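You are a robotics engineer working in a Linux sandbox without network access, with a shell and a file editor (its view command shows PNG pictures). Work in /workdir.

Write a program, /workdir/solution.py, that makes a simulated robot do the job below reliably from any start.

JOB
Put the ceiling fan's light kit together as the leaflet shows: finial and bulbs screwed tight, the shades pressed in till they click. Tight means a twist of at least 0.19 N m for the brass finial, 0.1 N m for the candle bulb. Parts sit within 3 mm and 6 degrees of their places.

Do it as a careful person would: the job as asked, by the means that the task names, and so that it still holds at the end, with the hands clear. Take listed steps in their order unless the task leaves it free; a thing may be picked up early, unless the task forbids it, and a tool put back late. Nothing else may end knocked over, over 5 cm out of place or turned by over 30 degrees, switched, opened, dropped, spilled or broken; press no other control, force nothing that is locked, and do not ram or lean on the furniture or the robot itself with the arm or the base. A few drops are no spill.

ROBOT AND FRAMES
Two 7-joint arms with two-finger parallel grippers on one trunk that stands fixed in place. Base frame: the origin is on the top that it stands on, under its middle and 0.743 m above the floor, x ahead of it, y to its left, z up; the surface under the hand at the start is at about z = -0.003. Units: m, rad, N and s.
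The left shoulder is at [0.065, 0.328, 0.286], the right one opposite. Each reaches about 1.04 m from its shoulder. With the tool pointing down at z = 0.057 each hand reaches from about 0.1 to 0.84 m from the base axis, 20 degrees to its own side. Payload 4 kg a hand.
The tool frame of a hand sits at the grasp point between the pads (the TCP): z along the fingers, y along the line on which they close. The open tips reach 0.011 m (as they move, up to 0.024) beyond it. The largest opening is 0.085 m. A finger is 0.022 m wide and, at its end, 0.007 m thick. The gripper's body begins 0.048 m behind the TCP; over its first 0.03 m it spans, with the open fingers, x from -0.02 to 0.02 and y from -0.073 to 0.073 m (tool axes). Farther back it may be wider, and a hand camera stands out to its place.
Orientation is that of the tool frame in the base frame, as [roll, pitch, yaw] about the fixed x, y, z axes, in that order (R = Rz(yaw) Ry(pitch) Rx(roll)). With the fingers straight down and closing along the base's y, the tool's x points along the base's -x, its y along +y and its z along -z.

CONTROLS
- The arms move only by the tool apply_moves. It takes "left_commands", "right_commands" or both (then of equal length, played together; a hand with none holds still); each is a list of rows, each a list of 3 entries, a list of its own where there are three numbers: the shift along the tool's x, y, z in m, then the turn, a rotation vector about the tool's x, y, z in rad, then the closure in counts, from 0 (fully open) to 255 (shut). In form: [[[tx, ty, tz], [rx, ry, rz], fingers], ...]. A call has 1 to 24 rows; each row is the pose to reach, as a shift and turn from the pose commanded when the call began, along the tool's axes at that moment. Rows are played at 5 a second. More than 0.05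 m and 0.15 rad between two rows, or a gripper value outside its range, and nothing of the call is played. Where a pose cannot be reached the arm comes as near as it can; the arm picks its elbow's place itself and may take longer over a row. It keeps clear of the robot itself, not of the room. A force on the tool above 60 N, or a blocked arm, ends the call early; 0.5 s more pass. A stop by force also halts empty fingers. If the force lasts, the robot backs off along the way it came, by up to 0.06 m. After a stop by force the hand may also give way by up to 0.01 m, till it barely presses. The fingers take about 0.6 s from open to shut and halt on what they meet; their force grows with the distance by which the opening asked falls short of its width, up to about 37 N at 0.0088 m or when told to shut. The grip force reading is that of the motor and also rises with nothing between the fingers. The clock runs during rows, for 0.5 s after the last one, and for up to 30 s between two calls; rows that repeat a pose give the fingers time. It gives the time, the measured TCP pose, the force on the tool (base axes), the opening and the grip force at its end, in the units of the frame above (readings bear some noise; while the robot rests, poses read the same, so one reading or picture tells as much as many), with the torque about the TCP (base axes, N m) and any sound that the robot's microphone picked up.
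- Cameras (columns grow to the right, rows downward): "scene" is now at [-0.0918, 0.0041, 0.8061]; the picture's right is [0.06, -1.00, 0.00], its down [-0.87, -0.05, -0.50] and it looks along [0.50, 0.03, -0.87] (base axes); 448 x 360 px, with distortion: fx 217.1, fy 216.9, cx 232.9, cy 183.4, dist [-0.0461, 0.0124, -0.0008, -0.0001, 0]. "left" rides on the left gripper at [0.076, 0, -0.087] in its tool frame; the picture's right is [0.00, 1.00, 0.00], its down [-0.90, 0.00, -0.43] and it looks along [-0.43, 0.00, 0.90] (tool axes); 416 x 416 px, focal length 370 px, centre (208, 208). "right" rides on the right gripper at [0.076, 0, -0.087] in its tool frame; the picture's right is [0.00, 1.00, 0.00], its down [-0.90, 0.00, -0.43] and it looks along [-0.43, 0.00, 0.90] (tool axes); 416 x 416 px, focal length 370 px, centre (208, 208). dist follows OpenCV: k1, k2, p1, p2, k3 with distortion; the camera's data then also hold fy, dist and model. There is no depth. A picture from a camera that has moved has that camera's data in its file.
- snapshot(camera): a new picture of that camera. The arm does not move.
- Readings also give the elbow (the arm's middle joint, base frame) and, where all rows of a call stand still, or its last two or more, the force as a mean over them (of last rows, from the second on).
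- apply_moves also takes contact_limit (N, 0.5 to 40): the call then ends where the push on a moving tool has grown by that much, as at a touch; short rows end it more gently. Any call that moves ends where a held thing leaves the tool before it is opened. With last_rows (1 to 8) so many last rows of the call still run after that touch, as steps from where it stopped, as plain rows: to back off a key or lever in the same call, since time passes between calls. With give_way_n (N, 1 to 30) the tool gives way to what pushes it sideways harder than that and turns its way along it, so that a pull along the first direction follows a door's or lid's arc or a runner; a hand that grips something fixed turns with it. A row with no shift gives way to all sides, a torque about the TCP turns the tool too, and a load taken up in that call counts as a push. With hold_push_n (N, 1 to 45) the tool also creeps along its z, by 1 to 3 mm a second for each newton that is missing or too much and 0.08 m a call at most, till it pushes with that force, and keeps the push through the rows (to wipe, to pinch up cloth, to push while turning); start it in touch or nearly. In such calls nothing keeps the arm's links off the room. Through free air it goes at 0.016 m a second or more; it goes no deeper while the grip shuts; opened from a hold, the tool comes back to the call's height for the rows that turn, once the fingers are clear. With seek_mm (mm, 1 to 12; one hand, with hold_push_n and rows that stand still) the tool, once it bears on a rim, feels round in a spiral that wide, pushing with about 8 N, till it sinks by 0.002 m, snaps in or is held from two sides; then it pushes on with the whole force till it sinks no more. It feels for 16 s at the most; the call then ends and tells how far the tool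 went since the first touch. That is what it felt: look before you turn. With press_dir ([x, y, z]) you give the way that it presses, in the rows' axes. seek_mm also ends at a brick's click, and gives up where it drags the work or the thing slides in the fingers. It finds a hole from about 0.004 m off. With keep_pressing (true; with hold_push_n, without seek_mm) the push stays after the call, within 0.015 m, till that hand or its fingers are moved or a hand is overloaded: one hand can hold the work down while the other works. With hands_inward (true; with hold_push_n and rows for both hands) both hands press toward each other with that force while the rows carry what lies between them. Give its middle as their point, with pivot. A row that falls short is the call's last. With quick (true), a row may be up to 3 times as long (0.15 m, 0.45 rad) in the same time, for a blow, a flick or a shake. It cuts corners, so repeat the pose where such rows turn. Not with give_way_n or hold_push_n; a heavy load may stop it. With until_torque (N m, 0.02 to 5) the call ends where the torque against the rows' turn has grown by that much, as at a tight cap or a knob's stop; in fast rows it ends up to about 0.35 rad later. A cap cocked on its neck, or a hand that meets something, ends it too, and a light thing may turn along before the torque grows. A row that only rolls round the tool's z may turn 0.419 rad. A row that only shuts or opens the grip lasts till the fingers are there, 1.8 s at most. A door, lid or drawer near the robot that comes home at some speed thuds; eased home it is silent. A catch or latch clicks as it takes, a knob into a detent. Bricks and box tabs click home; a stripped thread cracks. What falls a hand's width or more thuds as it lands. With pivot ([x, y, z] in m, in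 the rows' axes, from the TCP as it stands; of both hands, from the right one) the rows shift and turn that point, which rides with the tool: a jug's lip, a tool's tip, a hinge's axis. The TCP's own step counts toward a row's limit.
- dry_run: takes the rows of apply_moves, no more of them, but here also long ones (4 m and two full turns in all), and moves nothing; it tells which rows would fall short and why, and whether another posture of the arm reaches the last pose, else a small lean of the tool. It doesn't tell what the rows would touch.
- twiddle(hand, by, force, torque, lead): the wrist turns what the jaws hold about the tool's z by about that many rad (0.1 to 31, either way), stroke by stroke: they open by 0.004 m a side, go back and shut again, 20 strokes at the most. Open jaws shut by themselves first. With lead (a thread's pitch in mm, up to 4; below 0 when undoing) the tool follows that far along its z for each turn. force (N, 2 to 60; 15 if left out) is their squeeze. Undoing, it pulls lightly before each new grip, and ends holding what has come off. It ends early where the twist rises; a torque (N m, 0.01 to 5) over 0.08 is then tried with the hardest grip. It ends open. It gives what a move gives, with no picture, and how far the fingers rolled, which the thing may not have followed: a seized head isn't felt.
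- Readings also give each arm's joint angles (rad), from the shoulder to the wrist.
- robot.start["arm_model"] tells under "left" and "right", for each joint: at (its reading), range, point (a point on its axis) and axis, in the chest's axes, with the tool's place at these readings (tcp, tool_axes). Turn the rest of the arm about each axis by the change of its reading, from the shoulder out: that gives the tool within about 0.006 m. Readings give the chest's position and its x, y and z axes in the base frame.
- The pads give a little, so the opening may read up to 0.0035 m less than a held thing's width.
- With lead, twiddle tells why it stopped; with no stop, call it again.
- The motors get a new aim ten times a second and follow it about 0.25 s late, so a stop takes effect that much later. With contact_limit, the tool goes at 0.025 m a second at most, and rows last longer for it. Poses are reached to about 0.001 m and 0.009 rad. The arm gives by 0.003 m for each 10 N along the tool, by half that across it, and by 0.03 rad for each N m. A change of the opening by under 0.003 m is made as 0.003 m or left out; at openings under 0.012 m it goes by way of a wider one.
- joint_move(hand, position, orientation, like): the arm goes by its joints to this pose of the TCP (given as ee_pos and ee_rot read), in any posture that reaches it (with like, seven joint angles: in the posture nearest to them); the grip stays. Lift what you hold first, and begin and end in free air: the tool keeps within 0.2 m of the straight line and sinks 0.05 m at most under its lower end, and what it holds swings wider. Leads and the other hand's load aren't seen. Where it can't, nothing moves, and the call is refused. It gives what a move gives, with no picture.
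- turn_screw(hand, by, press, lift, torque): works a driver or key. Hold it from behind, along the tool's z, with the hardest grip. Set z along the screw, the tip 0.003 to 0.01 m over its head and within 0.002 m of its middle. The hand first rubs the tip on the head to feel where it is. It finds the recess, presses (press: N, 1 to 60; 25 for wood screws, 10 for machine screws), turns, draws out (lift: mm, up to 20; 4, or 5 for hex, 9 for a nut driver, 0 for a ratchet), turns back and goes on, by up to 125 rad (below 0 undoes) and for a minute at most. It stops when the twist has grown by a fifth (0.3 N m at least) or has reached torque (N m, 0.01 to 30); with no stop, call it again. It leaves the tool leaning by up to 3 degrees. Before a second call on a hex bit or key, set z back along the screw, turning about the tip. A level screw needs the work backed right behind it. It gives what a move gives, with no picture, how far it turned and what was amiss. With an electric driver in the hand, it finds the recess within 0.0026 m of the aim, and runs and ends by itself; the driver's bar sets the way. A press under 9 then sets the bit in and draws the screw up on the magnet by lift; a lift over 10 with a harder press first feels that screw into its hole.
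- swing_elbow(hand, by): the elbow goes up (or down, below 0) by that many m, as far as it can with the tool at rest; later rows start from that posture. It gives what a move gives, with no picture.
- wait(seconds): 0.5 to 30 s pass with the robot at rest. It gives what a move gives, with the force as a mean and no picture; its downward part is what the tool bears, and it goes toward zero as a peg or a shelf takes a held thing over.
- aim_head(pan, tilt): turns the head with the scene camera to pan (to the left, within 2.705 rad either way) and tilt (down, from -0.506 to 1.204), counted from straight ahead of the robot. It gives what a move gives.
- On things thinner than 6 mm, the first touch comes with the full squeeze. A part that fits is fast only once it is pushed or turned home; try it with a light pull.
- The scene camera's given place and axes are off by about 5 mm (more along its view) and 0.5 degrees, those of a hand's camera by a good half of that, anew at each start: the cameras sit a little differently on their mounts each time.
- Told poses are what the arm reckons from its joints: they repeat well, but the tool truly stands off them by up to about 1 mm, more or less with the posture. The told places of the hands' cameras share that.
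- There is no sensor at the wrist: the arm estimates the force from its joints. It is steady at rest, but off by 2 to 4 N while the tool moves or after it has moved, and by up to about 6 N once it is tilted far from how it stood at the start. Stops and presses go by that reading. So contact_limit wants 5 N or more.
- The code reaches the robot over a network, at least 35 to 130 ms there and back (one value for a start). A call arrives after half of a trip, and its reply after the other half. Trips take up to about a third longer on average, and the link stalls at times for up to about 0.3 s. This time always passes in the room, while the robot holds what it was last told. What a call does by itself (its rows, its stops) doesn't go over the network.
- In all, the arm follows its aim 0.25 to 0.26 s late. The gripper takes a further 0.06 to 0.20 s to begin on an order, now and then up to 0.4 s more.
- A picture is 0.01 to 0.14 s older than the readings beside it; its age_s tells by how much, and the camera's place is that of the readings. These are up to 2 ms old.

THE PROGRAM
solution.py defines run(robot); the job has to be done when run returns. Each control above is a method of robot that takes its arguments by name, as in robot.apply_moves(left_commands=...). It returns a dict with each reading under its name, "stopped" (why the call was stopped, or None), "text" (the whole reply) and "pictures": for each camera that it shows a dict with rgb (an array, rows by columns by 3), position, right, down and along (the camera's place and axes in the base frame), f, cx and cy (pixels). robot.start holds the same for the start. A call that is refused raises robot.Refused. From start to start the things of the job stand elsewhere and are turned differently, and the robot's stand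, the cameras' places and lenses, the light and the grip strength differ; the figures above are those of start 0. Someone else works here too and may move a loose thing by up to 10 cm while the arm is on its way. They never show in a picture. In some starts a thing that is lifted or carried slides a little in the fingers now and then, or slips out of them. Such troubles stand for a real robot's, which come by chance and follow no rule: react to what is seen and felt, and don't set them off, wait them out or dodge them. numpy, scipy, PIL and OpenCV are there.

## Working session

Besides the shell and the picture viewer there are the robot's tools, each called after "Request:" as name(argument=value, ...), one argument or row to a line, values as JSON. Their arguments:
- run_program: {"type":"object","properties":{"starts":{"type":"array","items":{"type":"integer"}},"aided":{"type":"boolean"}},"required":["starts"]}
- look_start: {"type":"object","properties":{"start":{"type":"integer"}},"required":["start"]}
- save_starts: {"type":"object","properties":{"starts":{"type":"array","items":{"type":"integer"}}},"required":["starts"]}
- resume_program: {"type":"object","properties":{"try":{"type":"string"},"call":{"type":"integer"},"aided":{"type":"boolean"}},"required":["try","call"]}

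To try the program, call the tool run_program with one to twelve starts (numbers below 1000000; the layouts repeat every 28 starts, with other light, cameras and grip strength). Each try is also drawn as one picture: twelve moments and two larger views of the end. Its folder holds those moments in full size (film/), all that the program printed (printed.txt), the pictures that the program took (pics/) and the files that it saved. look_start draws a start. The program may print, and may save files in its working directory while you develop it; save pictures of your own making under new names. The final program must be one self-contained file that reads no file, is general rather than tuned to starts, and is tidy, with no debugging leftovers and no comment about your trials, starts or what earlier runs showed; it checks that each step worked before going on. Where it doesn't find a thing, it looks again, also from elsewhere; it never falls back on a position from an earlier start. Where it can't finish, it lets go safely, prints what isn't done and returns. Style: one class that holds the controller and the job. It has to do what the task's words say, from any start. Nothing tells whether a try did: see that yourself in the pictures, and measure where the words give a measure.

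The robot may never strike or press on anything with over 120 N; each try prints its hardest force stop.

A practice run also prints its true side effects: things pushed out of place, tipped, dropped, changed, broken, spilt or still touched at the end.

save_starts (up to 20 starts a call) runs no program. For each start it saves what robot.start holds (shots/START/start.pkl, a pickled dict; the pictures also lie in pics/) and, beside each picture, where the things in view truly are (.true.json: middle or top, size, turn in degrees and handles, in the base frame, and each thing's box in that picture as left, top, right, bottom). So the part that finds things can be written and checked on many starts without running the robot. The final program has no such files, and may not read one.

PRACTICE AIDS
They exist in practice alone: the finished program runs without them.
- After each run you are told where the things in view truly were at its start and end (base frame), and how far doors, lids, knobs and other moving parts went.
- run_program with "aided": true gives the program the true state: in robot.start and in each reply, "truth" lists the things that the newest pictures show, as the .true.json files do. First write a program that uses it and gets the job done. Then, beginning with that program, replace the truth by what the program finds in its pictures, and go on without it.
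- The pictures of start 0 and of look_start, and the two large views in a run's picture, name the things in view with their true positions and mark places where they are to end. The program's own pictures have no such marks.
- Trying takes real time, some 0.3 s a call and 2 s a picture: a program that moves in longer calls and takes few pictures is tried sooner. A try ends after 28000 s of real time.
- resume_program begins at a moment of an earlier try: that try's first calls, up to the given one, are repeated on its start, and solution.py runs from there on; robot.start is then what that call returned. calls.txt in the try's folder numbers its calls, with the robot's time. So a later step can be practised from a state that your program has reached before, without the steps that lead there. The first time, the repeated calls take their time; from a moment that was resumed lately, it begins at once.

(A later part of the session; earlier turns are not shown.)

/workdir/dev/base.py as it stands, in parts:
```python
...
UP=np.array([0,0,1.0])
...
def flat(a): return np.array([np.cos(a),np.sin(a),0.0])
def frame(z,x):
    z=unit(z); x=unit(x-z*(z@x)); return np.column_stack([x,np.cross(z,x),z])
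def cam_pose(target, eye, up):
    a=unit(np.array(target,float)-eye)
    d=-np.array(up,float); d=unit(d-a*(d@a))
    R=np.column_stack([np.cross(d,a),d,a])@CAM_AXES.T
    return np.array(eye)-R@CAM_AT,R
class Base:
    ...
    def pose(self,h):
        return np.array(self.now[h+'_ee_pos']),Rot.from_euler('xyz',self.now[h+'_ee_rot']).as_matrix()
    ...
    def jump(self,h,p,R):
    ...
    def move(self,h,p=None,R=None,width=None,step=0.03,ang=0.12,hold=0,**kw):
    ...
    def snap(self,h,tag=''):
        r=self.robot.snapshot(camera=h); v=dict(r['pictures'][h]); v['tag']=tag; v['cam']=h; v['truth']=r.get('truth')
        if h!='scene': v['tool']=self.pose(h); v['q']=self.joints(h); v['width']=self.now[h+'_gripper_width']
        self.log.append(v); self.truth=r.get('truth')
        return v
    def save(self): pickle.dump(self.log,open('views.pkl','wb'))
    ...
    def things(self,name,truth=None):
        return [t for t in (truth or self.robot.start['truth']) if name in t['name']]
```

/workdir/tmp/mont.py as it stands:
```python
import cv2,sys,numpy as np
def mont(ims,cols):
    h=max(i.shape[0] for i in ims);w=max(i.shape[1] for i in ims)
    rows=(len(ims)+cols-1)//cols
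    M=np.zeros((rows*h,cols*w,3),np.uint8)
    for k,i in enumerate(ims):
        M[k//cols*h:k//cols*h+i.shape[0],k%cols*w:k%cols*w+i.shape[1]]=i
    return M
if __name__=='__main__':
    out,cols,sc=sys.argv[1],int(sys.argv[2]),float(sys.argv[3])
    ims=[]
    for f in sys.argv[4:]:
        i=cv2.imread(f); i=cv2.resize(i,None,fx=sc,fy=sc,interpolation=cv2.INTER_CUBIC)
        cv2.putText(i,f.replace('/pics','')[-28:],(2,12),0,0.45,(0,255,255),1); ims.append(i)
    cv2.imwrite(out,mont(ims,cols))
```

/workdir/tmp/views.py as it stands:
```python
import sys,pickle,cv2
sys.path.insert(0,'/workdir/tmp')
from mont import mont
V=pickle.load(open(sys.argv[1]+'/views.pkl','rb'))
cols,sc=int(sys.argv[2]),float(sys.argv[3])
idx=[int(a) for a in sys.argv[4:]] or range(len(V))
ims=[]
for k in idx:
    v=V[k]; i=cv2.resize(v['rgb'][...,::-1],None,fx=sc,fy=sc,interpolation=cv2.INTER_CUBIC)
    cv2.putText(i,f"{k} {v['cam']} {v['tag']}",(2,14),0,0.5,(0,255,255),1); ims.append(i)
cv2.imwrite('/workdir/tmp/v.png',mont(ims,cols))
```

```bash
cd /workdir
cat > dev/e4.py <<'E'
def run(robot):
    b=Base(robot)
    F=np.array(b.things('fitter')[0]['centre']); B=np.array(b.things('bulb board')[0]['centre'])
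    def look(h,t,eye,up,tag):
        p,R=cam_pose(t,np.array(eye,float),up)
        if b.jump(h,p,R): b.snap(h,tag)
    for h in ('left','right'):
        p,R=b.pose(h); b.move(h,[p[0],p[1],0.42])
    b.jump('right',np.array([0.35,-0.4,0.5]),frame(-UP,flat(0)))
    b.jump('left',np.array([0.35,0.55,0.45]),frame(-UP,flat(0)))
    b.snap('scene')
    look('left',[0.80,0.18,0],[0.70,0.2,0.5],[1,0,0],'shades')
    look('left',[0.46,0.1,0],[0.5,0.11,0.52],[1,0,0],'mid')
    look('left',[0.17,0.17,0],[0.33,0.1,0.45],[1,-0.4,0],'board')
    for a,r in ((-150,0.1),(-30,0.16),(80,0.1)):
        u=flat(np.radians(a))
        look('left',F,F+r*u+[0,0,0.27],u,'fit%d'%a)
    if True:
        S=sorted(b.things('shade'),key=lambda t:t['centre'][0]-t['centre'][1]-t['tilt'])[0]; c=np.array(S['centre'])
        look('left',c,c+[-0.05,0,0.3],[1,0,0],'shade')
        if S['tilt']<10: look('left',c,c+[-0.13,0.2,0.14],[0,0,1],'shadeside')
    p,R=b.pose('left'); b.move('left',[p[0],p[1],0.35])
    b.jump('left',np.array([0.35,0.6,0.45]),frame(-UP,flat(0)))
    look('right',[0.2,0.16,0],[0.24,0.08,0.48],[0,1,0],'board')
    c=np.array(b.things('finial')[0]['centre'])
    look('right',c,c+[0.04,-0.07,0.22],[0,1,0],'finial')
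    c=np.array(sorted(b.things('candle'),key=lambda t:t['centre'][1])[0]['centre'])
    look('right',c,c+[0.02,0.0,0.22],[0.6,1,0],'bulb')
    for a,r in ((-60,0.1),(60,0.06),(150,0.12)):
        u=flat(np.radians(a))
        look('right',F,F+r*u+[0,0,0.29],u,'fit%d'%a)
    b.save()
E
cat dev/base.py dev/e4.py > solution.py
```

```text
(no output)
```

Request:
run_program(
  starts=[0,1,2,4,5,6,7,8,9,10,12,13],
  aided=true,
)

```text
start 0: the program ran to its end; ended at 106 s after 35 calls; force stops 0; side effects: none; picture: runs/008_start0/film.png
truly, at the start (base frame, m): fan light fitter middle [0.435, 0.011, 0.037], turned 92.0 degrees; brass centre cover middle [0.293, 0.255, 0.013], turned 175.0 degrees; brass finial middle [0.177, 0.276, 0.013], turned -175.0 degrees; candle bulb middle [0.205, 0.163, 0.017], turned 116.0 degrees; candle bulb middle [0.247, 0.034, 0.012], turned -147.0 degrees; candle bulb middle [0.22, 0.2, 0.044], turned 175.0 degrees; candle bulb middle [0.248, 0.125, 0.017], turned -142.0 degrees; amber tulip shade middle [0.866, 0.186, 0.042], turned 103.0 degrees; amber tulip shade middle [0.721, 0.211, 0.042], turned 172.0 degrees; amber tulip shade middle [0.838, 0.039, 0.042], turned 129.0 degrees; amber tulip shade middle [0.705, 0.094, 0.042], turned 172.0 degrees; fan light leaflet middle [0.412, -0.238, 0.13], turned 175.0 degrees; bulb board middle [0.252, 0.183, 0.008], turned 175.0 degrees
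truly, at the end (base frame, m): fan light fitter middle [0.435, 0.011, 0.037], turned 92.0 degrees; brass centre cover middle [0.293, 0.255, 0.013], turned 175.0 degrees; brass finial middle [0.177, 0.276, 0.013], turned -175.0 degrees; candle bulb middle [0.205, 0.163, 0.017], turned 116.0 degrees; candle bulb middle [0.247, 0.034, 0.012], turned -147.0 degrees; candle bulb middle [0.22, 0.2, 0.044], turned 175.0 degrees; candle bulb middle [0.248, 0.125, 0.017], turned -142.0 degrees; amber tulip shade middle [0.866, 0.186, 0.042], turned 103.0 degrees; amber tulip shade middle [0.721, 0.211, 0.042], turned 172.0 degrees; amber tulip shade middle [0.838, 0.039, 0.042], turned 129.0 degrees; amber tulip shade middle [0.705, 0.094, 0.042], turned 172.0 degrees; fan light leaflet middle [0.412, -0.238, 0.13], turned 175.0 degrees; bulb board middle [0.252, 0.183, 0.008], turned 175.0 degrees
truly, parts that move: keep carton short first flap turns from 0 (shut) to 190 (open) degrees: 182.5 at the start, 182.5 to 182.5 on the way, 182.5 at the end
jump right [ 0.35 -0.4   0.5 ] asked [-0.2288  0.0021  0.0126  1.2353  0.      1.9041  0.2413] got [-0.023 -0.003  0.222  1.241 -0.002  1.904  0.248] None
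jump right [0.2305 0.0675 0.3656] asked [ 0.8456 -0.0237 -0.0053  1.8791 -0.5655  0.9277  0.9564] got [ 0.503 -0.014 -0.342  1.871 -0.572  0.932  0.965] None

start 1: the program ran to its end; ended at 101 s after 35 calls; force stops 0; side effects: none; picture: runs/008_start1/film.png
truly, at the start (base frame, m): fan light fitter middle [0.464, 0.133, 0.039], turned -30.0 degrees; brass centre cover middle [0.249, 0.296, 0.013], turned -175.0 degrees; brass finial middle [0.088, 0.245, 0.008], turned -172.0 degrees; candle bulb middle [0.182, 0.277, 0.018], turned -64.0 degrees; candle bulb middle [0.273, 0.106, 0.018], turned 144.0 degrees; candle bulb middle [0.179, 0.222, 0.047], turned -175.0 degrees; candle bulb middle [0.148, 0.101, 0.018], turned 64.0 degrees; amber tulip shade middle [0.851, 0.328, 0.044], turned 145.0 degrees; amber tulip shade middle [0.684, 0.323, 0.044], turned -70.0 degrees; amber tulip shade middle [0.693, 0.048, 0.039], turned -27.0 degrees; amber tulip shade middle [0.713, 0.191, 0.044], turned 98.0 degrees; fan light leaflet middle [0.392, -0.174, 0.128], turned -170.0 degrees; bulb board middle [0.218, 0.21, 0.006], turned -175.0 degrees
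truly, at the end (base frame, m): fan light fitter middle [0.464, 0.133, 0.039], turned -30.0 degrees; brass centre cover middle [0.249, 0.296, 0.013], turned -175.0 degrees; brass finial middle [0.088, 0.245, 0.008], turned -172.0 degrees; candle bulb middle [0.182, 0.277, 0.018], turned -64.0 degrees; candle bulb middle [0.273, 0.106, 0.018], turned 144.0 degrees; candle bulb middle [0.179, 0.222, 0.047], turned -175.0 degrees; candle bulb middle [0.148, 0.101, 0.018], turned 64.0 degrees; amber tulip shade middle [0.851, 0.328, 0.044], turned 145.0 degrees; amber tulip shade middle [0.684, 0.323, 0.044], turned -70.0 degrees; amber tulip shade middle [0.693, 0.048, 0.039], turned -27.0 degrees; amber tulip shade middle [0.713, 0.191, 0.044], turned 98.0 degrees; bulb board middle [0.218, 0.21, 0.006], turned -175.0 degrees; fan light leaflet middle [0.392, -0.174, 0.128], turned -170.0 degrees; shade board middle [0.736, 0.251, -0.002], turned -175.0 degrees
truly, parts that move: keep carton short first flap turns from 0 (shut) to 190 (open) degrees: 155.6 at the start, 155.6 to 155.6 on the way, 155.6 at the end; keep carton long front flap turns from 0 (shut) to 190 (open) degrees: 133.2 at the start, 133.2 to 133.2 on the way, 133.2 at the end
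jump right [ 0.35 -0.4   0.5 ] asked [-0.2533  0.0034 -0.0118  1.2342 -0.0001  1.9041  0.2415] got [ 0.002 -0.005  0.246  1.244 -0.002  1.901  0.244] None
jump right [0.2305 0.0675 0.3656] asked [ 0.8445 -0.0234 -0.0059  1.879  -0.5658  0.928   0.957 ] got [ 0.525 -0.017 -0.325  1.869 -0.565  0.929  0.956] None

start 2: the program ran to its end; ended at 106 s after 35 calls; force stops 0; side effects: none; picture: runs/008_start2/film.png
truly, at the start (base frame, m): fan light fitter middle [0.506, 0.117, 0.041], turned -163.0 degrees; brass centre cover middle [0.297, 0.327, 0.015], turned -177.0 degrees; brass finial middle [0.17, 0.324, 0.016], turned 137.0 degrees; candle bulb middle [0.282, 0.226, 0.02], turned 114.0 degrees; candle bulb middle [0.313, 0.121, 0.02], turned 9.0 degrees; candle bulb middle [0.235, 0.314, 0.02], turned -48.0 degrees; candle bulb middle [0.189, 0.158, 0.02], turned 167.0 degrees; amber tulip shade middle [0.852, 0.353, 0.047], turned 173.0 degrees; amber tulip shade middle [0.718, 0.301, 0.047], turned -175.0 degrees; amber tulip shade middle [0.86, 0.181, 0.047], turned -175.0 degrees; amber tulip shade middle [0.739, 0.125, 0.047], turned -174.0 degrees; fan light leaflet middle [0.62, -0.144, 0.131], turned -179.0 degrees; bulb board middle [0.265, 0.243, 0.009], turned -177.0 degrees
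truly, at the end (base frame, m): fan light fitter middle [0.506, 0.117, 0.041], turned -163.0 degrees; brass centre cover middle [0.297, 0.327, 0.015], turned -177.0 degrees; brass finial middle [0.17, 0.324, 0.016], turned 137.0 degrees; candle bulb middle [0.282, 0.226, 0.02], turned 114.0 degrees; candle bulb middle [0.313, 0.121, 0.02], turned 9.0 degrees; candle bulb middle [0.235, 0.314, 0.02], turned -48.0 degrees; candle bulb middle [0.189, 0.158, 0.02], turned 167.0 degrees; amber tulip shade middle [0.852, 0.353, 0.047], turned 173.0 degrees; amber tulip shade middle [0.718, 0.301, 0.047], turned -175.0 degrees; amber tulip shade middle [0.86, 0.181, 0.047], turned -175.0 degrees; amber tulip shade middle [0.739, 0.125, 0.047], turned -174.0 degrees; bulb board middle [0.265, 0.243, 0.009], turned -177.0 degrees; fan light leaflet middle [0.62, -0.144, 0.131], turned -179.0 degrees; shade board middle [0.789, 0.241, 0.001], turned -175.0 degrees
truly, parts that move: keep carton short first flap turns from 0 (shut) to 190 (open) degrees: 185.8 at the start, 185.8 to 185.8 on the way, 185.8 at the end; keep carton long front flap turns from 0 (shut) to 190 (open) degrees: 143.6 at the start, 143.6 to 143.6 on the way, 143.6 at the end
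jump right [ 0.35 -0.4   0.5 ] asked [-0.2525  0.0027 -0.0118  1.2347  0.      1.9042  0.2407] got [-0.079 -0.002  0.168  1.241 -0.005  1.902  0.246] None
jump right [0.2305 0.0675 0.3656] asked [ 0.8453 -0.0232 -0.0058  1.879  -0.5656  0.9275  0.9563] got [ 0.454 -0.01  -0.393  1.864 -0.571  0.935  0.965] None

start 4: the program ran to its end; ended at 103 s after 35 calls; force stops 0; side effects: none; picture: runs/008_start4/film.png
truly, at the start (base frame, m): fan light fitter middle [0.424, 0.008, 0.038], turned -177.0 degrees; brass centre cover middle [0.277, 0.243, 0.014], turned 176.0 degrees; brass finial middle [0.171, 0.236, 0.016], turned -6.0 degrees; candle bulb middle [0.216, 0.151, 0.019], turned 15.0 degrees; candle bulb middle [0.235, 0.094, 0.019], turned 89.0 degrees; candle bulb middle [0.073, 0.238, 0.013], turned 129.0 degrees; candle bulb middle [0.161, 0.07, 0.019], turned 87.0 degrees; amber tulip shade middle [0.874, 0.203, 0.044], turned -126.0 degrees; amber tulip shade middle [0.71, 0.208, 0.044], turned 131.0 degrees; amber tulip shade middle [0.807, 0.055, 0.044], turned 173.0 degrees; amber tulip shade middle [0.697, -0.077, 0.038], turned -68.0 degrees; fan light leaflet middle [0.372, -0.243, 0.131], turned 171.0 degrees; bulb board middle [0.237, 0.17, 0.009], turned 176.0 degrees; shade board middle [0.752, 0.124, 0.001], turned 173.0 degrees
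truly, at the end (base frame, m): fan light fitter middle [0.424, 0.008, 0.038], turned -177.0 degrees; brass centre cover middle [0.277, 0.243, 0.014], turned 176.0 degrees; brass finial middle [0.171, 0.236, 0.016], turned -6.0 degrees; candle bulb middle [0.216, 0.151, 0.019], turned 15.0 degrees; candle bulb middle [0.235, 0.094, 0.019], turned 89.0 degrees; candle bulb middle [0.073, 0.238, 0.013], turned 129.0 degrees; candle bulb middle [0.161, 0.07, 0.019], turned 87.0 degrees; amber tulip shade middle [0.874, 0.203, 0.044], turned -126.0 degrees; amber tulip shade middle [0.71, 0.208, 0.044], turned 131.0 degrees; amber tulip shade middle [0.807, 0.055, 0.044], turned 173.0 degrees; amber tulip shade middle [0.697, -0.077, 0.038], turned -68.0 degrees; bulb board middle [0.237, 0.17, 0.009], turned 176.0 degrees; fan light leaflet middle [0.372, -0.243, 0.131], turned 171.0 degrees; shade board middle [0.752, 0.124, 0.001], turned 173.0 degrees
truly, parts that move: keep carton short first flap turns from 0 (shut) to 190 (open) degrees: 160.5 at the start, 160.5 to 160.5 on the way, 160.5 at the end
jump right [ 0.35 -0.4   0.5 ] asked [-0.2543  0.0035 -0.0125  1.2338  0.      1.9042  0.2417] got [-0.106 -0.002  0.138  1.241 -0.003  1.901  0.243] None
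jump right [0.2305 0.0675 0.3656] asked [ 0.8442 -0.0234 -0.0058  1.8787 -0.5656  0.9283  0.957 ] got [ 0.426 -0.014 -0.415  1.871 -0.578  0.93   0.972] None

start 5: the program ran to its end; ended at 109 s after 35 calls; force stops 0; side effects: none; picture: runs/008_start5/film.png
truly, at the start (base frame, m): fan light fitter middle [0.465, 0.08, 0.041], turned -176.0 degrees; brass centre cover middle [0.304, 0.282, 0.016], turned 174.0 degrees; brass finial middle [0.191, 0.303, 0.018], turned -85.0 degrees; candle bulb middle [0.301, 0.179, 0.021], turned 57.0 degrees; candle bulb middle [0.251, 0.084, 0.021], turned -138.0 degrees; candle bulb middle [0.166, 0.191, 0.018], turned -147.0 degrees; candle bulb middle [0.172, 0.099, 0.021], turned 75.0 degrees; amber tulip shade middle [0.879, 0.247, 0.047], turned 60.0 degrees; amber tulip shade middle [0.728, 0.241, 0.047], turned -48.0 degrees; amber tulip shade middle [0.847, 0.067, 0.047], turned -59.0 degrees; amber tulip shade middle [0.712, 0.102, 0.047], turned 174.0 degrees; fan light leaflet middle [0.407, -0.224, 0.132], turned -178.0 degrees; bulb board middle [0.26, 0.206, 0.01], turned 174.0 degrees
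truly, at the end (base frame, m): fan light fitter middle [0.465, 0.08, 0.041], turned -176.0 degrees; brass centre cover middle [0.304, 0.282, 0.016], turned 174.0 degrees; brass finial middle [0.191, 0.303, 0.018], turned -85.0 degrees; candle bulb middle [0.301, 0.179, 0.021], turned 57.0 degrees; candle bulb middle [0.251, 0.084, 0.021], turned -138.0 degrees; candle bulb middle [0.166, 0.191, 0.018], turned -147.0 degrees; candle bulb middle [0.172, 0.099, 0.021], turned 75.0 degrees; amber tulip shade middle [0.879, 0.247, 0.047], turned 60.0 degrees; amber tulip shade middle [0.728, 0.241, 0.047], turned -48.0 degrees; amber tulip shade middle [0.847, 0.067, 0.047], turned -59.0 degrees; amber tulip shade middle [0.712, 0.102, 0.047], turned 174.0 degrees; bulb board middle [0.26, 0.206, 0.01], turned 174.0 degrees; fan light leaflet middle [0.407, -0.224, 0.132], turned -178.0 degrees; shade board middle [0.778, 0.156, 0.002], turned 174.0 degrees
truly, parts that move: keep carton short first flap turns from 0 (shut) to 190 (open) degrees: 128.8 at the start, 128.8 to 128.8 on the way, 128.8 at the end
jump right [0.2305 0.0675 0.3656] asked [ 0.8442 -0.0234 -0.0057  1.8788 -0.5658  0.9282  0.9573] got [ 0.374 -0.012 -0.468  1.866 -0.576  0.935  0.965] None

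start 6: the program ran to its end; ended at 104 s after 35 calls; force stops 0; side effects: none; picture: runs/008_start6/film.png
truly, at the start (base frame, m): fan light fitter middle [0.486, 0.102, 0.034], turned 85.0 degrees; brass centre cover middle [0.321, 0.3, 0.009], turned -180.0 degrees; brass finial middle [0.192, 0.254, 0.006], turned 136.0 degrees; candle bulb middle [0.324, 0.203, 0.013], turned 81.0 degrees; candle bulb middle [0.277, 0.11, 0.014], turned -157.0 degrees; candle bulb middle [0.271, 0.193, 0.014], turned 56.0 degrees; candle bulb middle [0.218, 0.102, 0.013], turned 132.0 degrees; amber tulip shade middle [0.923, 0.321, 0.04], turned -78.0 degrees; amber tulip shade middle [0.731, 0.292, 0.04], turned 176.0 degrees; amber tulip shade middle [0.868, 0.118, 0.04], turned 169.0 degrees; amber tulip shade middle [0.722, 0.162, 0.04], turned 176.0 degrees; fan light leaflet middle [0.503, -0.171, 0.125], turned 165.0 degrees; bulb board middle [0.286, 0.221, 0.003], turned -180.0 degrees
truly, at the end (base frame, m): fan light fitter middle [0.486, 0.102, 0.034], turned 85.0 degrees; brass centre cover middle [0.321, 0.3, 0.009], turned -180.0 degrees; brass finial middle [0.192, 0.254, 0.006], turned 136.0 degrees; candle bulb middle [0.324, 0.203, 0.013], turned 81.0 degrees; candle bulb middle [0.277, 0.11, 0.014], turned -157.0 degrees; candle bulb middle [0.271, 0.193, 0.014], turned 56.0 degrees; candle bulb middle [0.218, 0.102, 0.013], turned 132.0 degrees; amber tulip shade middle [0.923, 0.321, 0.04], turned -78.0 degrees; amber tulip shade middle [0.731, 0.292, 0.04], turned 176.0 degrees; amber tulip shade middle [0.868, 0.118, 0.04], turned 169.0 degrees; amber tulip shade middle [0.722, 0.162, 0.04], turned 176.0 degrees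; bulb board middle [0.286, 0.221, 0.003], turned -180.0 degrees; fan light leaflet middle [0.503, -0.171, 0.125], turned 165.0 degrees; shade board middle [0.792, 0.222, -0.005], turned 176.0 degrees
truly, parts that move: keep carton short first flap turns from 0 (shut) to 190 (open) degrees: 139 at the start, 139 to 139 on the way, 139 at the end; keep carton long front flap turns from 0 (shut) to 190 (open) degrees: 150.1 at the start, 150.1 to 150.1 on the way, 150.1 at the end
jump right [ 0.35 -0.4   0.5 ] asked [-0.2528  0.0034 -0.0116  1.2344  0.0001  1.9037  0.2412] got [-0.059 -0.003  0.183  1.241  0.     1.902  0.241] None
jump right [0.2305 0.0675 0.3656] asked [ 0.8438 -0.0227 -0.0068  1.8787 -0.5658  0.9274  0.957 ] got [ 0.468 -0.012 -0.375  1.866 -0.572  0.937  0.962] None

start 7: the program ran to its end; ended at 107 s after 35 calls; force stops 0; side effects: none; picture: runs/008_start7/film.png
truly, at the start (base frame, m): fan light fitter middle [0.528, 0.113, 0.034], turned -94.0 degrees; brass centre cover middle [0.305, 0.333, 0.008], turned 178.0 degrees; brass finial middle [0.188, 0.317, 0.01], turned -40.0 degrees; candle bulb middle [0.276, 0.242, 0.013], turned 129.0 degrees; candle bulb middle [0.316, 0.152, 0.013], turned 56.0 degrees; candle bulb middle [0.199, 0.258, 0.013], turned 52.0 degrees; candle bulb middle [0.232, 0.16, 0.013], turned 118.0 degrees; amber tulip shade middle [0.895, 0.397, 0.039], turned -99.0 degrees; amber tulip shade middle [0.762, 0.348, 0.039], turned 66.0 degrees; amber tulip shade middle [0.855, 0.213, 0.039], turned -177.0 degrees; amber tulip shade middle [0.735, 0.186, 0.039], turned 10.0 degrees; fan light leaflet middle [0.555, -0.147, 0.124], turned -171.0 degrees; bulb board middle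 [0.265, 0.253, 0.002], turned 178.0 degrees
truly, at the end (base frame, m): fan light fitter middle [0.528, 0.113, 0.034], turned -94.0 degrees; brass centre cover middle [0.305, 0.333, 0.008], turned 178.0 degrees; brass finial middle [0.188, 0.317, 0.01], turned -40.0 degrees; candle bulb middle [0.276, 0.242, 0.013], turned 129.0 degrees; candle bulb middle [0.316, 0.152, 0.013], turned 56.0 degrees; candle bulb middle [0.199, 0.258, 0.013], turned 52.0 degrees; candle bulb middle [0.232, 0.16, 0.013], turned 118.0 degrees; amber tulip shade middle [0.895, 0.397, 0.039], turned -99.0 degrees; amber tulip shade middle [0.762, 0.348, 0.039], turned 66.0 degrees; amber tulip shade middle [0.855, 0.213, 0.039], turned -177.0 degrees; amber tulip shade middle [0.735, 0.186, 0.039], turned 10.0 degrees; fan light leaflet middle [0.555, -0.147, 0.124], turned -171.0 degrees; bulb board middle [0.265, 0.253, 0.002], turned 178.0 degrees; shade board middle [0.788, 0.273, -0.006], turned -177.0 degrees
truly, parts that move: keep carton short first flap turns from 0 (shut) to 190 (open) degrees: 180.5 at the start, 180.5 to 180.5 on the way, 180.5 at the end; keep carton long front flap turns from 0 (shut) to 190 (open) degrees: 179.2 at the start, 179.2 to 179.2 on the way, 179.2 at the end
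jump right [ 0.35 -0.4   0.5 ] asked [-0.2533  0.0035 -0.0118  1.2331  0.0001  1.905   0.2415] got [-0.009 -0.007  0.234  1.244  0.     1.901  0.246] None
jump right [0.2305 0.0675 0.3656] asked [ 0.8454 -0.0239 -0.0052  1.8782 -0.5651  0.9289  0.956 ] got [ 0.511 -0.016 -0.332  1.869 -0.576  0.934  0.965] None

start 8: the program ran to its end; ended at 106 s after 35 calls; force stops 0; side effects: none; picture: runs/008_start8/film.png
truly, at the start (base frame, m): fan light fitter middle [0.484, 0.023, 0.039], turned -106.0 degrees; brass centre cover middle [0.289, 0.262, 0.013], turned 175.0 degrees; brass finial middle [0.205, 0.269, 0.02], turned 175.0 degrees; candle bulb middle [0.284, 0.197, 0.047], turned 175.0 degrees; candle bulb middle [0.192, 0.094, 0.018], turned -52.0 degrees; candle bulb middle [0.171, 0.227, 0.018], turned 89.0 degrees; candle bulb middle [0.267, 0.062, 0.018], turned 5.0 degrees; amber tulip shade middle [0.87, 0.211, 0.045], turned 82.0 degrees; amber tulip shade middle [0.698, 0.229, 0.045], turned -45.0 degrees; amber tulip shade middle [0.811, 0.088, 0.045], turned -6.0 degrees; amber tulip shade middle [0.72, -0.036, 0.039], turned -97.0 degrees; fan light leaflet middle [0.548, -0.252, 0.129], turned -174.0 degrees; bulb board middle [0.246, 0.185, 0.007], turned 175.0 degrees
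truly, at the end (base frame, m): fan light fitter middle [0.484, 0.023, 0.039], turned -106.0 degrees; brass centre cover middle [0.289, 0.262, 0.013], turned 175.0 degrees; brass finial middle [0.205, 0.269, 0.02], turned 175.0 degrees; candle bulb middle [0.284, 0.197, 0.047], turned 175.0 degrees; candle bulb middle [0.192, 0.094, 0.018], turned -52.0 degrees; candle bulb middle [0.171, 0.227, 0.018], turned 89.0 degrees; candle bulb middle [0.267, 0.062, 0.018], turned 5.0 degrees; amber tulip shade middle [0.87, 0.211, 0.045], turned 82.0 degrees; amber tulip shade middle [0.698, 0.229, 0.045], turned -45.0 degrees; amber tulip shade middle [0.811, 0.088, 0.045], turned -6.0 degrees; amber tulip shade middle [0.72, -0.036, 0.039], turned -97.0 degrees; bulb board middle [0.246, 0.185, 0.007], turned 175.0 degrees; fan light leaflet middle [0.548, -0.252, 0.129], turned -174.0 degrees; shade board middle [0.764, 0.141, -0.001], turned 175.0 degrees
truly, parts that move: keep carton short first flap turns from 0 (shut) to 190 (open) degrees: 132.8 at the start, 132.8 to 132.8 on the way, 132.8 at the end
jump right [0.2305 0.0675 0.3656] asked [ 0.8435 -0.0235 -0.0064  1.8784 -0.5655  0.9287  0.957 ] got [ 0.305 -0.012 -0.532  1.868 -0.576  0.934  0.974] None

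start 9: the program ran to its end; ended at 106 s after 35 calls; force stops 0; side effects: none; picture: runs/008_start9/film.png
truly, at the start (base frame, m): fan light fitter middle [0.482, 0.105, 0.033], turned -110.0 degrees; brass centre cover middle [0.274, 0.312, 0.008], turned 180.0 degrees; brass finial middle [0.2, 0.312, 0.009], turned 35.0 degrees; candle bulb middle [0.273, 0.246, 0.041], turned 180.0 degrees; candle bulb middle [0.229, 0.116, 0.013], turned 139.0 degrees; candle bulb middle [0.106, 0.22, 0.007], turned 65.0 degrees; candle bulb middle [0.027, 0.146, 0.007], turned -162.0 degrees; amber tulip shade middle [0.883, 0.252, 0.039], turned -2.0 degrees; amber tulip shade middle [0.691, 0.283, 0.039], turned 179.0 degrees; amber tulip shade middle [0.703, 0.035, 0.033], turned -85.0 degrees; amber tulip shade middle [0.765, 0.146, 0.039], turned -176.0 degrees; fan light leaflet middle [0.464, -0.201, 0.123], turned -179.0 degrees; bulb board middle [0.237, 0.231, 0.002], turned 180.0 degrees
truly, at the end (base frame, m): fan light fitter middle [0.482, 0.105, 0.033], turned -110.0 degrees; brass centre cover middle [0.274, 0.312, 0.008], turned 180.0 degrees; brass finial middle [0.2, 0.312, 0.009], turned 35.0 degrees; candle bulb middle [0.273, 0.246, 0.041], turned 180.0 degrees; candle bulb middle [0.229, 0.116, 0.013], turned 139.0 degrees; candle bulb middle [0.106, 0.22, 0.007], turned 65.0 degrees; candle bulb middle [0.027, 0.146, 0.007], turned -162.0 degrees; amber tulip shade middle [0.883, 0.252, 0.039], turned -2.0 degrees; amber tulip shade middle [0.691, 0.283, 0.039], turned 179.0 degrees; amber tulip shade middle [0.703, 0.035, 0.033], turned -85.0 degrees; amber tulip shade middle [0.765, 0.146, 0.039], turned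 -176.0 degrees; bulb board middle [0.237, 0.231, 0.002], turned 180.0 degrees; fan light leaflet middle [0.464, -0.201, 0.123], turned -179.0 degrees; shade board middle [0.755, 0.216, -0.007], turned 179.0 degrees
truly, parts that move: keep carton short first flap turns from 0 (shut) to 190 (open) degrees: 135.6 at the start, 135.6 to 135.6 on the way, 135.6 at the end; keep carton long front flap turns from 0 (shut) to 190 (open) degrees: 170.1 at the start, 170.1 to 170.1 on the way, 170.1 at the end
jump right [ 0.35 -0.4   0.5 ] asked [-0.2527  0.0035 -0.0117  1.2336  0.0001  1.9044  0.2411] got [-0.087  0.     0.161  1.237 -0.003  1.904  0.248] None
jump right [0.2305 0.0675 0.3656] asked [ 0.8448 -0.0231 -0.0064  1.8781 -0.5653  0.9281  0.9559] got [ 0.445 -0.01  -0.398  1.866 -0.574  0.935  0.963] None

start 10: the program ran to its end; ended at 106 s after 35 calls; force stops 0; side effects: none; picture: runs/008_start10/film.png
truly, at the start (base frame, m): fan light fitter middle [0.525, 0.158, 0.043], turned -171.0 degrees; brass centre cover middle [0.302, 0.342, 0.017], turned -174.0 degrees; brass finial middle [0.202, 0.282, 0.019], turned 47.0 degrees; candle bulb middle [0.308, 0.274, 0.051], turned -174.0 degrees; candle bulb middle [0.262, 0.078, 0.015], turned -27.0 degrees; candle bulb middle [0.195, 0.215, 0.021], turned -72.0 degrees; candle bulb middle [0.28, 0.215, 0.021], turned 155.0 degrees; amber tulip shade middle [0.854, 0.39, 0.049], turned -18.0 degrees; amber tulip shade middle [0.739, 0.368, 0.049], turned -180.0 degrees; amber tulip shade middle [0.881, 0.215, 0.049], turned -116.0 degrees; amber tulip shade middle [0.739, 0.247, 0.049], turned -180.0 degrees; fan light leaflet middle [0.619, -0.128, 0.131], turned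 -178.0 degrees; bulb board middle [0.272, 0.254, 0.01], turned -174.0 degrees
truly, at the end (base frame, m): fan light fitter middle [0.525, 0.158, 0.043], turned -171.0 degrees; brass centre cover middle [0.302, 0.342, 0.017], turned -174.0 degrees; brass finial middle [0.202, 0.282, 0.019], turned 47.0 degrees; candle bulb middle [0.308, 0.274, 0.051], turned -174.0 degrees; candle bulb middle [0.262, 0.078, 0.015], turned -27.0 degrees; candle bulb middle [0.195, 0.215, 0.021], turned -72.0 degrees; candle bulb middle [0.28, 0.215, 0.021], turned 155.0 degrees; amber tulip shade middle [0.854, 0.39, 0.049], turned -18.0 degrees; amber tulip shade middle [0.739, 0.368, 0.049], turned -180.0 degrees; amber tulip shade middle [0.881, 0.215, 0.049], turned -116.0 degrees; amber tulip shade middle [0.739, 0.247, 0.049], turned -180.0 degrees; bulb board middle [0.272, 0.254, 0.01], turned -174.0 degrees; fan light leaflet middle [0.619, -0.128, 0.131], turned -178.0 degrees; shade board middle [0.799, 0.308, 0.002], turned -180.0 degrees
truly, parts that move: keep carton short first flap turns from 0 (shut) to 190 (open) degrees: 162.8 at the start, 162.8 to 162.8 on the way, 162.8 at the end
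jump right [ 0.35 -0.4   0.5 ] asked [-0.2531  0.0033 -0.012   1.2337  0.0001  1.9044  0.2413] got [-0.007 -0.003  0.236  1.241 -0.002  1.906  0.244] None
jump right [0.2305 0.0675 0.3656] asked [ 0.8449 -0.0234 -0.0058  1.8787 -0.5655  0.928   0.9565] got [ 0.515 -0.017 -0.328  1.871 -0.576  0.932  0.967] None

start 12: the program ran to its end; ended at 76 s after 29 calls; force stops 0; side effects: none; picture: runs/008_start12/film.png
truly, at the start (base frame, m): fan light fitter middle [0.531, 0.192, 0.038], turned -55.0 degrees; brass centre cover middle [0.297, 0.357, 0.014], turned -174.0 degrees; brass finial middle [0.225, 0.339, 0.015], turned -11.0 degrees; candle bulb middle [0.318, 0.256, 0.018], turned 74.0 degrees; candle bulb middle [0.39, 0.171, 0.012], turned -6.0 degrees; candle bulb middle [0.214, 0.252, 0.018], turned 86.0 degrees; candle bulb middle [0.2, 0.185, 0.018], turned 103.0 degrees; amber tulip shade middle [0.872, 0.41, 0.045], turned 66.0 degrees; amber tulip shade middle [0.725, 0.374, 0.045], turned -173.0 degrees; amber tulip shade middle [0.88, 0.25, 0.045], turned -175.0 degrees; amber tulip shade middle [0.793, 0.117, 0.031], turned 20.0 degrees; fan light leaflet middle [0.533, -0.08, 0.13], turned -169.0 degrees; bulb board middle [0.27, 0.275, 0.008], turned -174.0 degrees
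truly, at the end (base frame, m): fan light fitter middle [0.531, 0.192, 0.038], turned -55.0 degrees; brass centre cover middle [0.297, 0.357, 0.014], turned -174.0 degrees; brass finial middle [0.225, 0.339, 0.015], turned -11.0 degrees; candle bulb middle [0.318, 0.256, 0.018], turned 74.0 degrees; candle bulb middle [0.39, 0.171, 0.012], turned -6.0 degrees; candle bulb middle [0.214, 0.252, 0.018], turned 86.0 degrees; candle bulb middle [0.2, 0.185, 0.018], turned 103.0 degrees; amber tulip shade middle [0.872, 0.41, 0.045], turned 66.0 degrees; amber tulip shade middle [0.725, 0.374, 0.045], turned -173.0 degrees; amber tulip shade middle [0.88, 0.25, 0.045], turned -175.0 degrees; amber tulip shade middle [0.793, 0.117, 0.031], turned 20.0 degrees; fan light leaflet middle [0.533, -0.08, 0.13], turned -169.0 degrees; bulb board middle [0.27, 0.275, 0.008], turned -174.0 degrees; shade board middle [0.792, 0.322, 0.0], turned -173.0 degrees
truly, parts that move: keep carton short first flap turns from 0 (shut) to 190 (open) degrees: 169.5 at the start, 169.5 to 169.5 on the way, 169.5 at the end; keep carton long front flap turns from 0 (shut) to 190 (open) degrees: 157.1 at the start, 157.1 to 157.1 on the way, 157.1 at the end
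jump right [ 0.35 -0.4   0.5 ] asked [-0.2534  0.0033 -0.0118  1.2345  0.0001  1.9038  0.2416] got [-0.031 -0.003  0.213  1.239 -0.002  1.904  0.248] None
jump right [0.2305 0.0675 0.3656] asked [ 0.8444 -0.0234 -0.0057  1.8792 -0.5658  0.9279  0.9573] got [ 0.494 -0.016 -0.351  1.873 -0.572  0.929  0.96 ] None
no ik right [0.5481 0.1623 0.233 ]
no ik right [0.4888 0.2163 0.2371]

start 13: the program ran to its end; ended at 104 s after 35 calls; force stops 0; side effects: none; picture: runs/008_start13/film.png
truly, at the start (base frame, m): fan light fitter middle [0.497, -0.001, 0.037], turned 89.0 degrees; brass centre cover middle [0.277, 0.288, 0.011], turned 176.0 degrees; brass finial middle [0.188, 0.294, 0.018], turned 176.0 degrees; candle bulb middle [0.272, 0.219, 0.046], turned 176.0 degrees; candle bulb middle [0.197, 0.113, 0.016], turned 53.0 degrees; candle bulb middle [0.213, 0.188, 0.016], turned 76.0 degrees; candle bulb middle [0.149, 0.154, 0.016], turned -75.0 degrees; amber tulip shade middle [0.85, 0.21, 0.043], turned -19.0 degrees; amber tulip shade middle [0.685, 0.233, 0.043], turned 175.0 degrees; amber tulip shade middle [0.807, 0.09, 0.043], turned 175.0 degrees; amber tulip shade middle [0.684, 0.12, 0.043], turned 91.0 degrees; fan light leaflet middle [0.405, -0.236, 0.125], turned 170.0 degrees; bulb board middle [0.233, 0.206, 0.005], turned 176.0 degrees
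truly, at the end (base frame, m): fan light fitter middle [0.497, -0.001, 0.037], turned 89.0 degrees; brass centre cover middle [0.277, 0.288, 0.011], turned 176.0 degrees; brass finial middle [0.188, 0.294, 0.018], turned 176.0 degrees; candle bulb middle [0.272, 0.219, 0.046], turned 176.0 degrees; candle bulb middle [0.197, 0.113, 0.016], turned 53.0 degrees; candle bulb middle [0.213, 0.188, 0.016], turned 76.0 degrees; candle bulb middle [0.149, 0.154, 0.016], turned -75.0 degrees; amber tulip shade middle [0.85, 0.21, 0.043], turned -19.0 degrees; amber tulip shade middle [0.685, 0.233, 0.043], turned 175.0 degrees; amber tulip shade middle [0.807, 0.09, 0.043], turned 175.0 degrees; amber tulip shade middle [0.684, 0.12, 0.043], turned 91.0 degrees; fan light leaflet middle [0.405, -0.236, 0.125], turned 170.0 degrees; bulb board middle [0.233, 0.206, 0.005], turned 176.0 degrees; shade board middle [0.746, 0.161, -0.004], turned 175.0 degrees
truly, parts that move: keep carton short first flap turns from 0 (shut) to 190 (open) degrees: 152.3 at the start, 152.3 to 152.3 on the way, 152.3 at the end
jump right [ 0.35 -0.4   0.5 ] asked [-0.2289  0.0032  0.0126  1.234   0.0001  1.9043  0.2415] got [-0.04  -0.002  0.206  1.239 -0.003  1.906  0.243] None
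jump right [0.2305 0.0675 0.3656] asked [ 0.8434 -0.023  -0.0066  1.8782 -0.5656  0.9284  0.9571] got [ 0.485 -0.012 -0.356  1.866 -0.574  0.935  0.969] None
```

```bash
cd /workdir; cat > tmp/bytag.py <<'E'
import sys,pickle,cv2,glob
sys.path.insert(0,'/workdir/tmp')
from mont import mont
cam,tag,cols,sc=sys.argv[2],sys.argv[3],int(sys.argv[4]),float(sys.argv[5])
ims=[]
for d in sorted(glob.glob(f'/workdir/runs/{sys.argv[1]}_start*'),key=lambda d:int(d.split('start')[-1])):
    for v in pickle.load(open(d+'/views.pkl','rb')):
        if v['cam']==cam and v['tag']==tag:
            i=cv2.resize(v['rgb'][...,::-1],None,fx=sc,fy=sc,interpolation=cv2.INTER_CUBIC)
            cv2.putText(i,d.split('start')[-1],(2,14),0,0.5,(255,0,0),2); ims.append(i)
cv2.imwrite(sys.argv[6] if len(sys.argv)>6 else '/workdir/tmp/v.png',mont(ims,cols))
E
python3 tmp/bytag.py 008 left board 4 1.1 tmp/a.png;  python3 tmp/bytag.py 008 left shades 4 0.9 tmp/b.png
```

```text
(no output)
```

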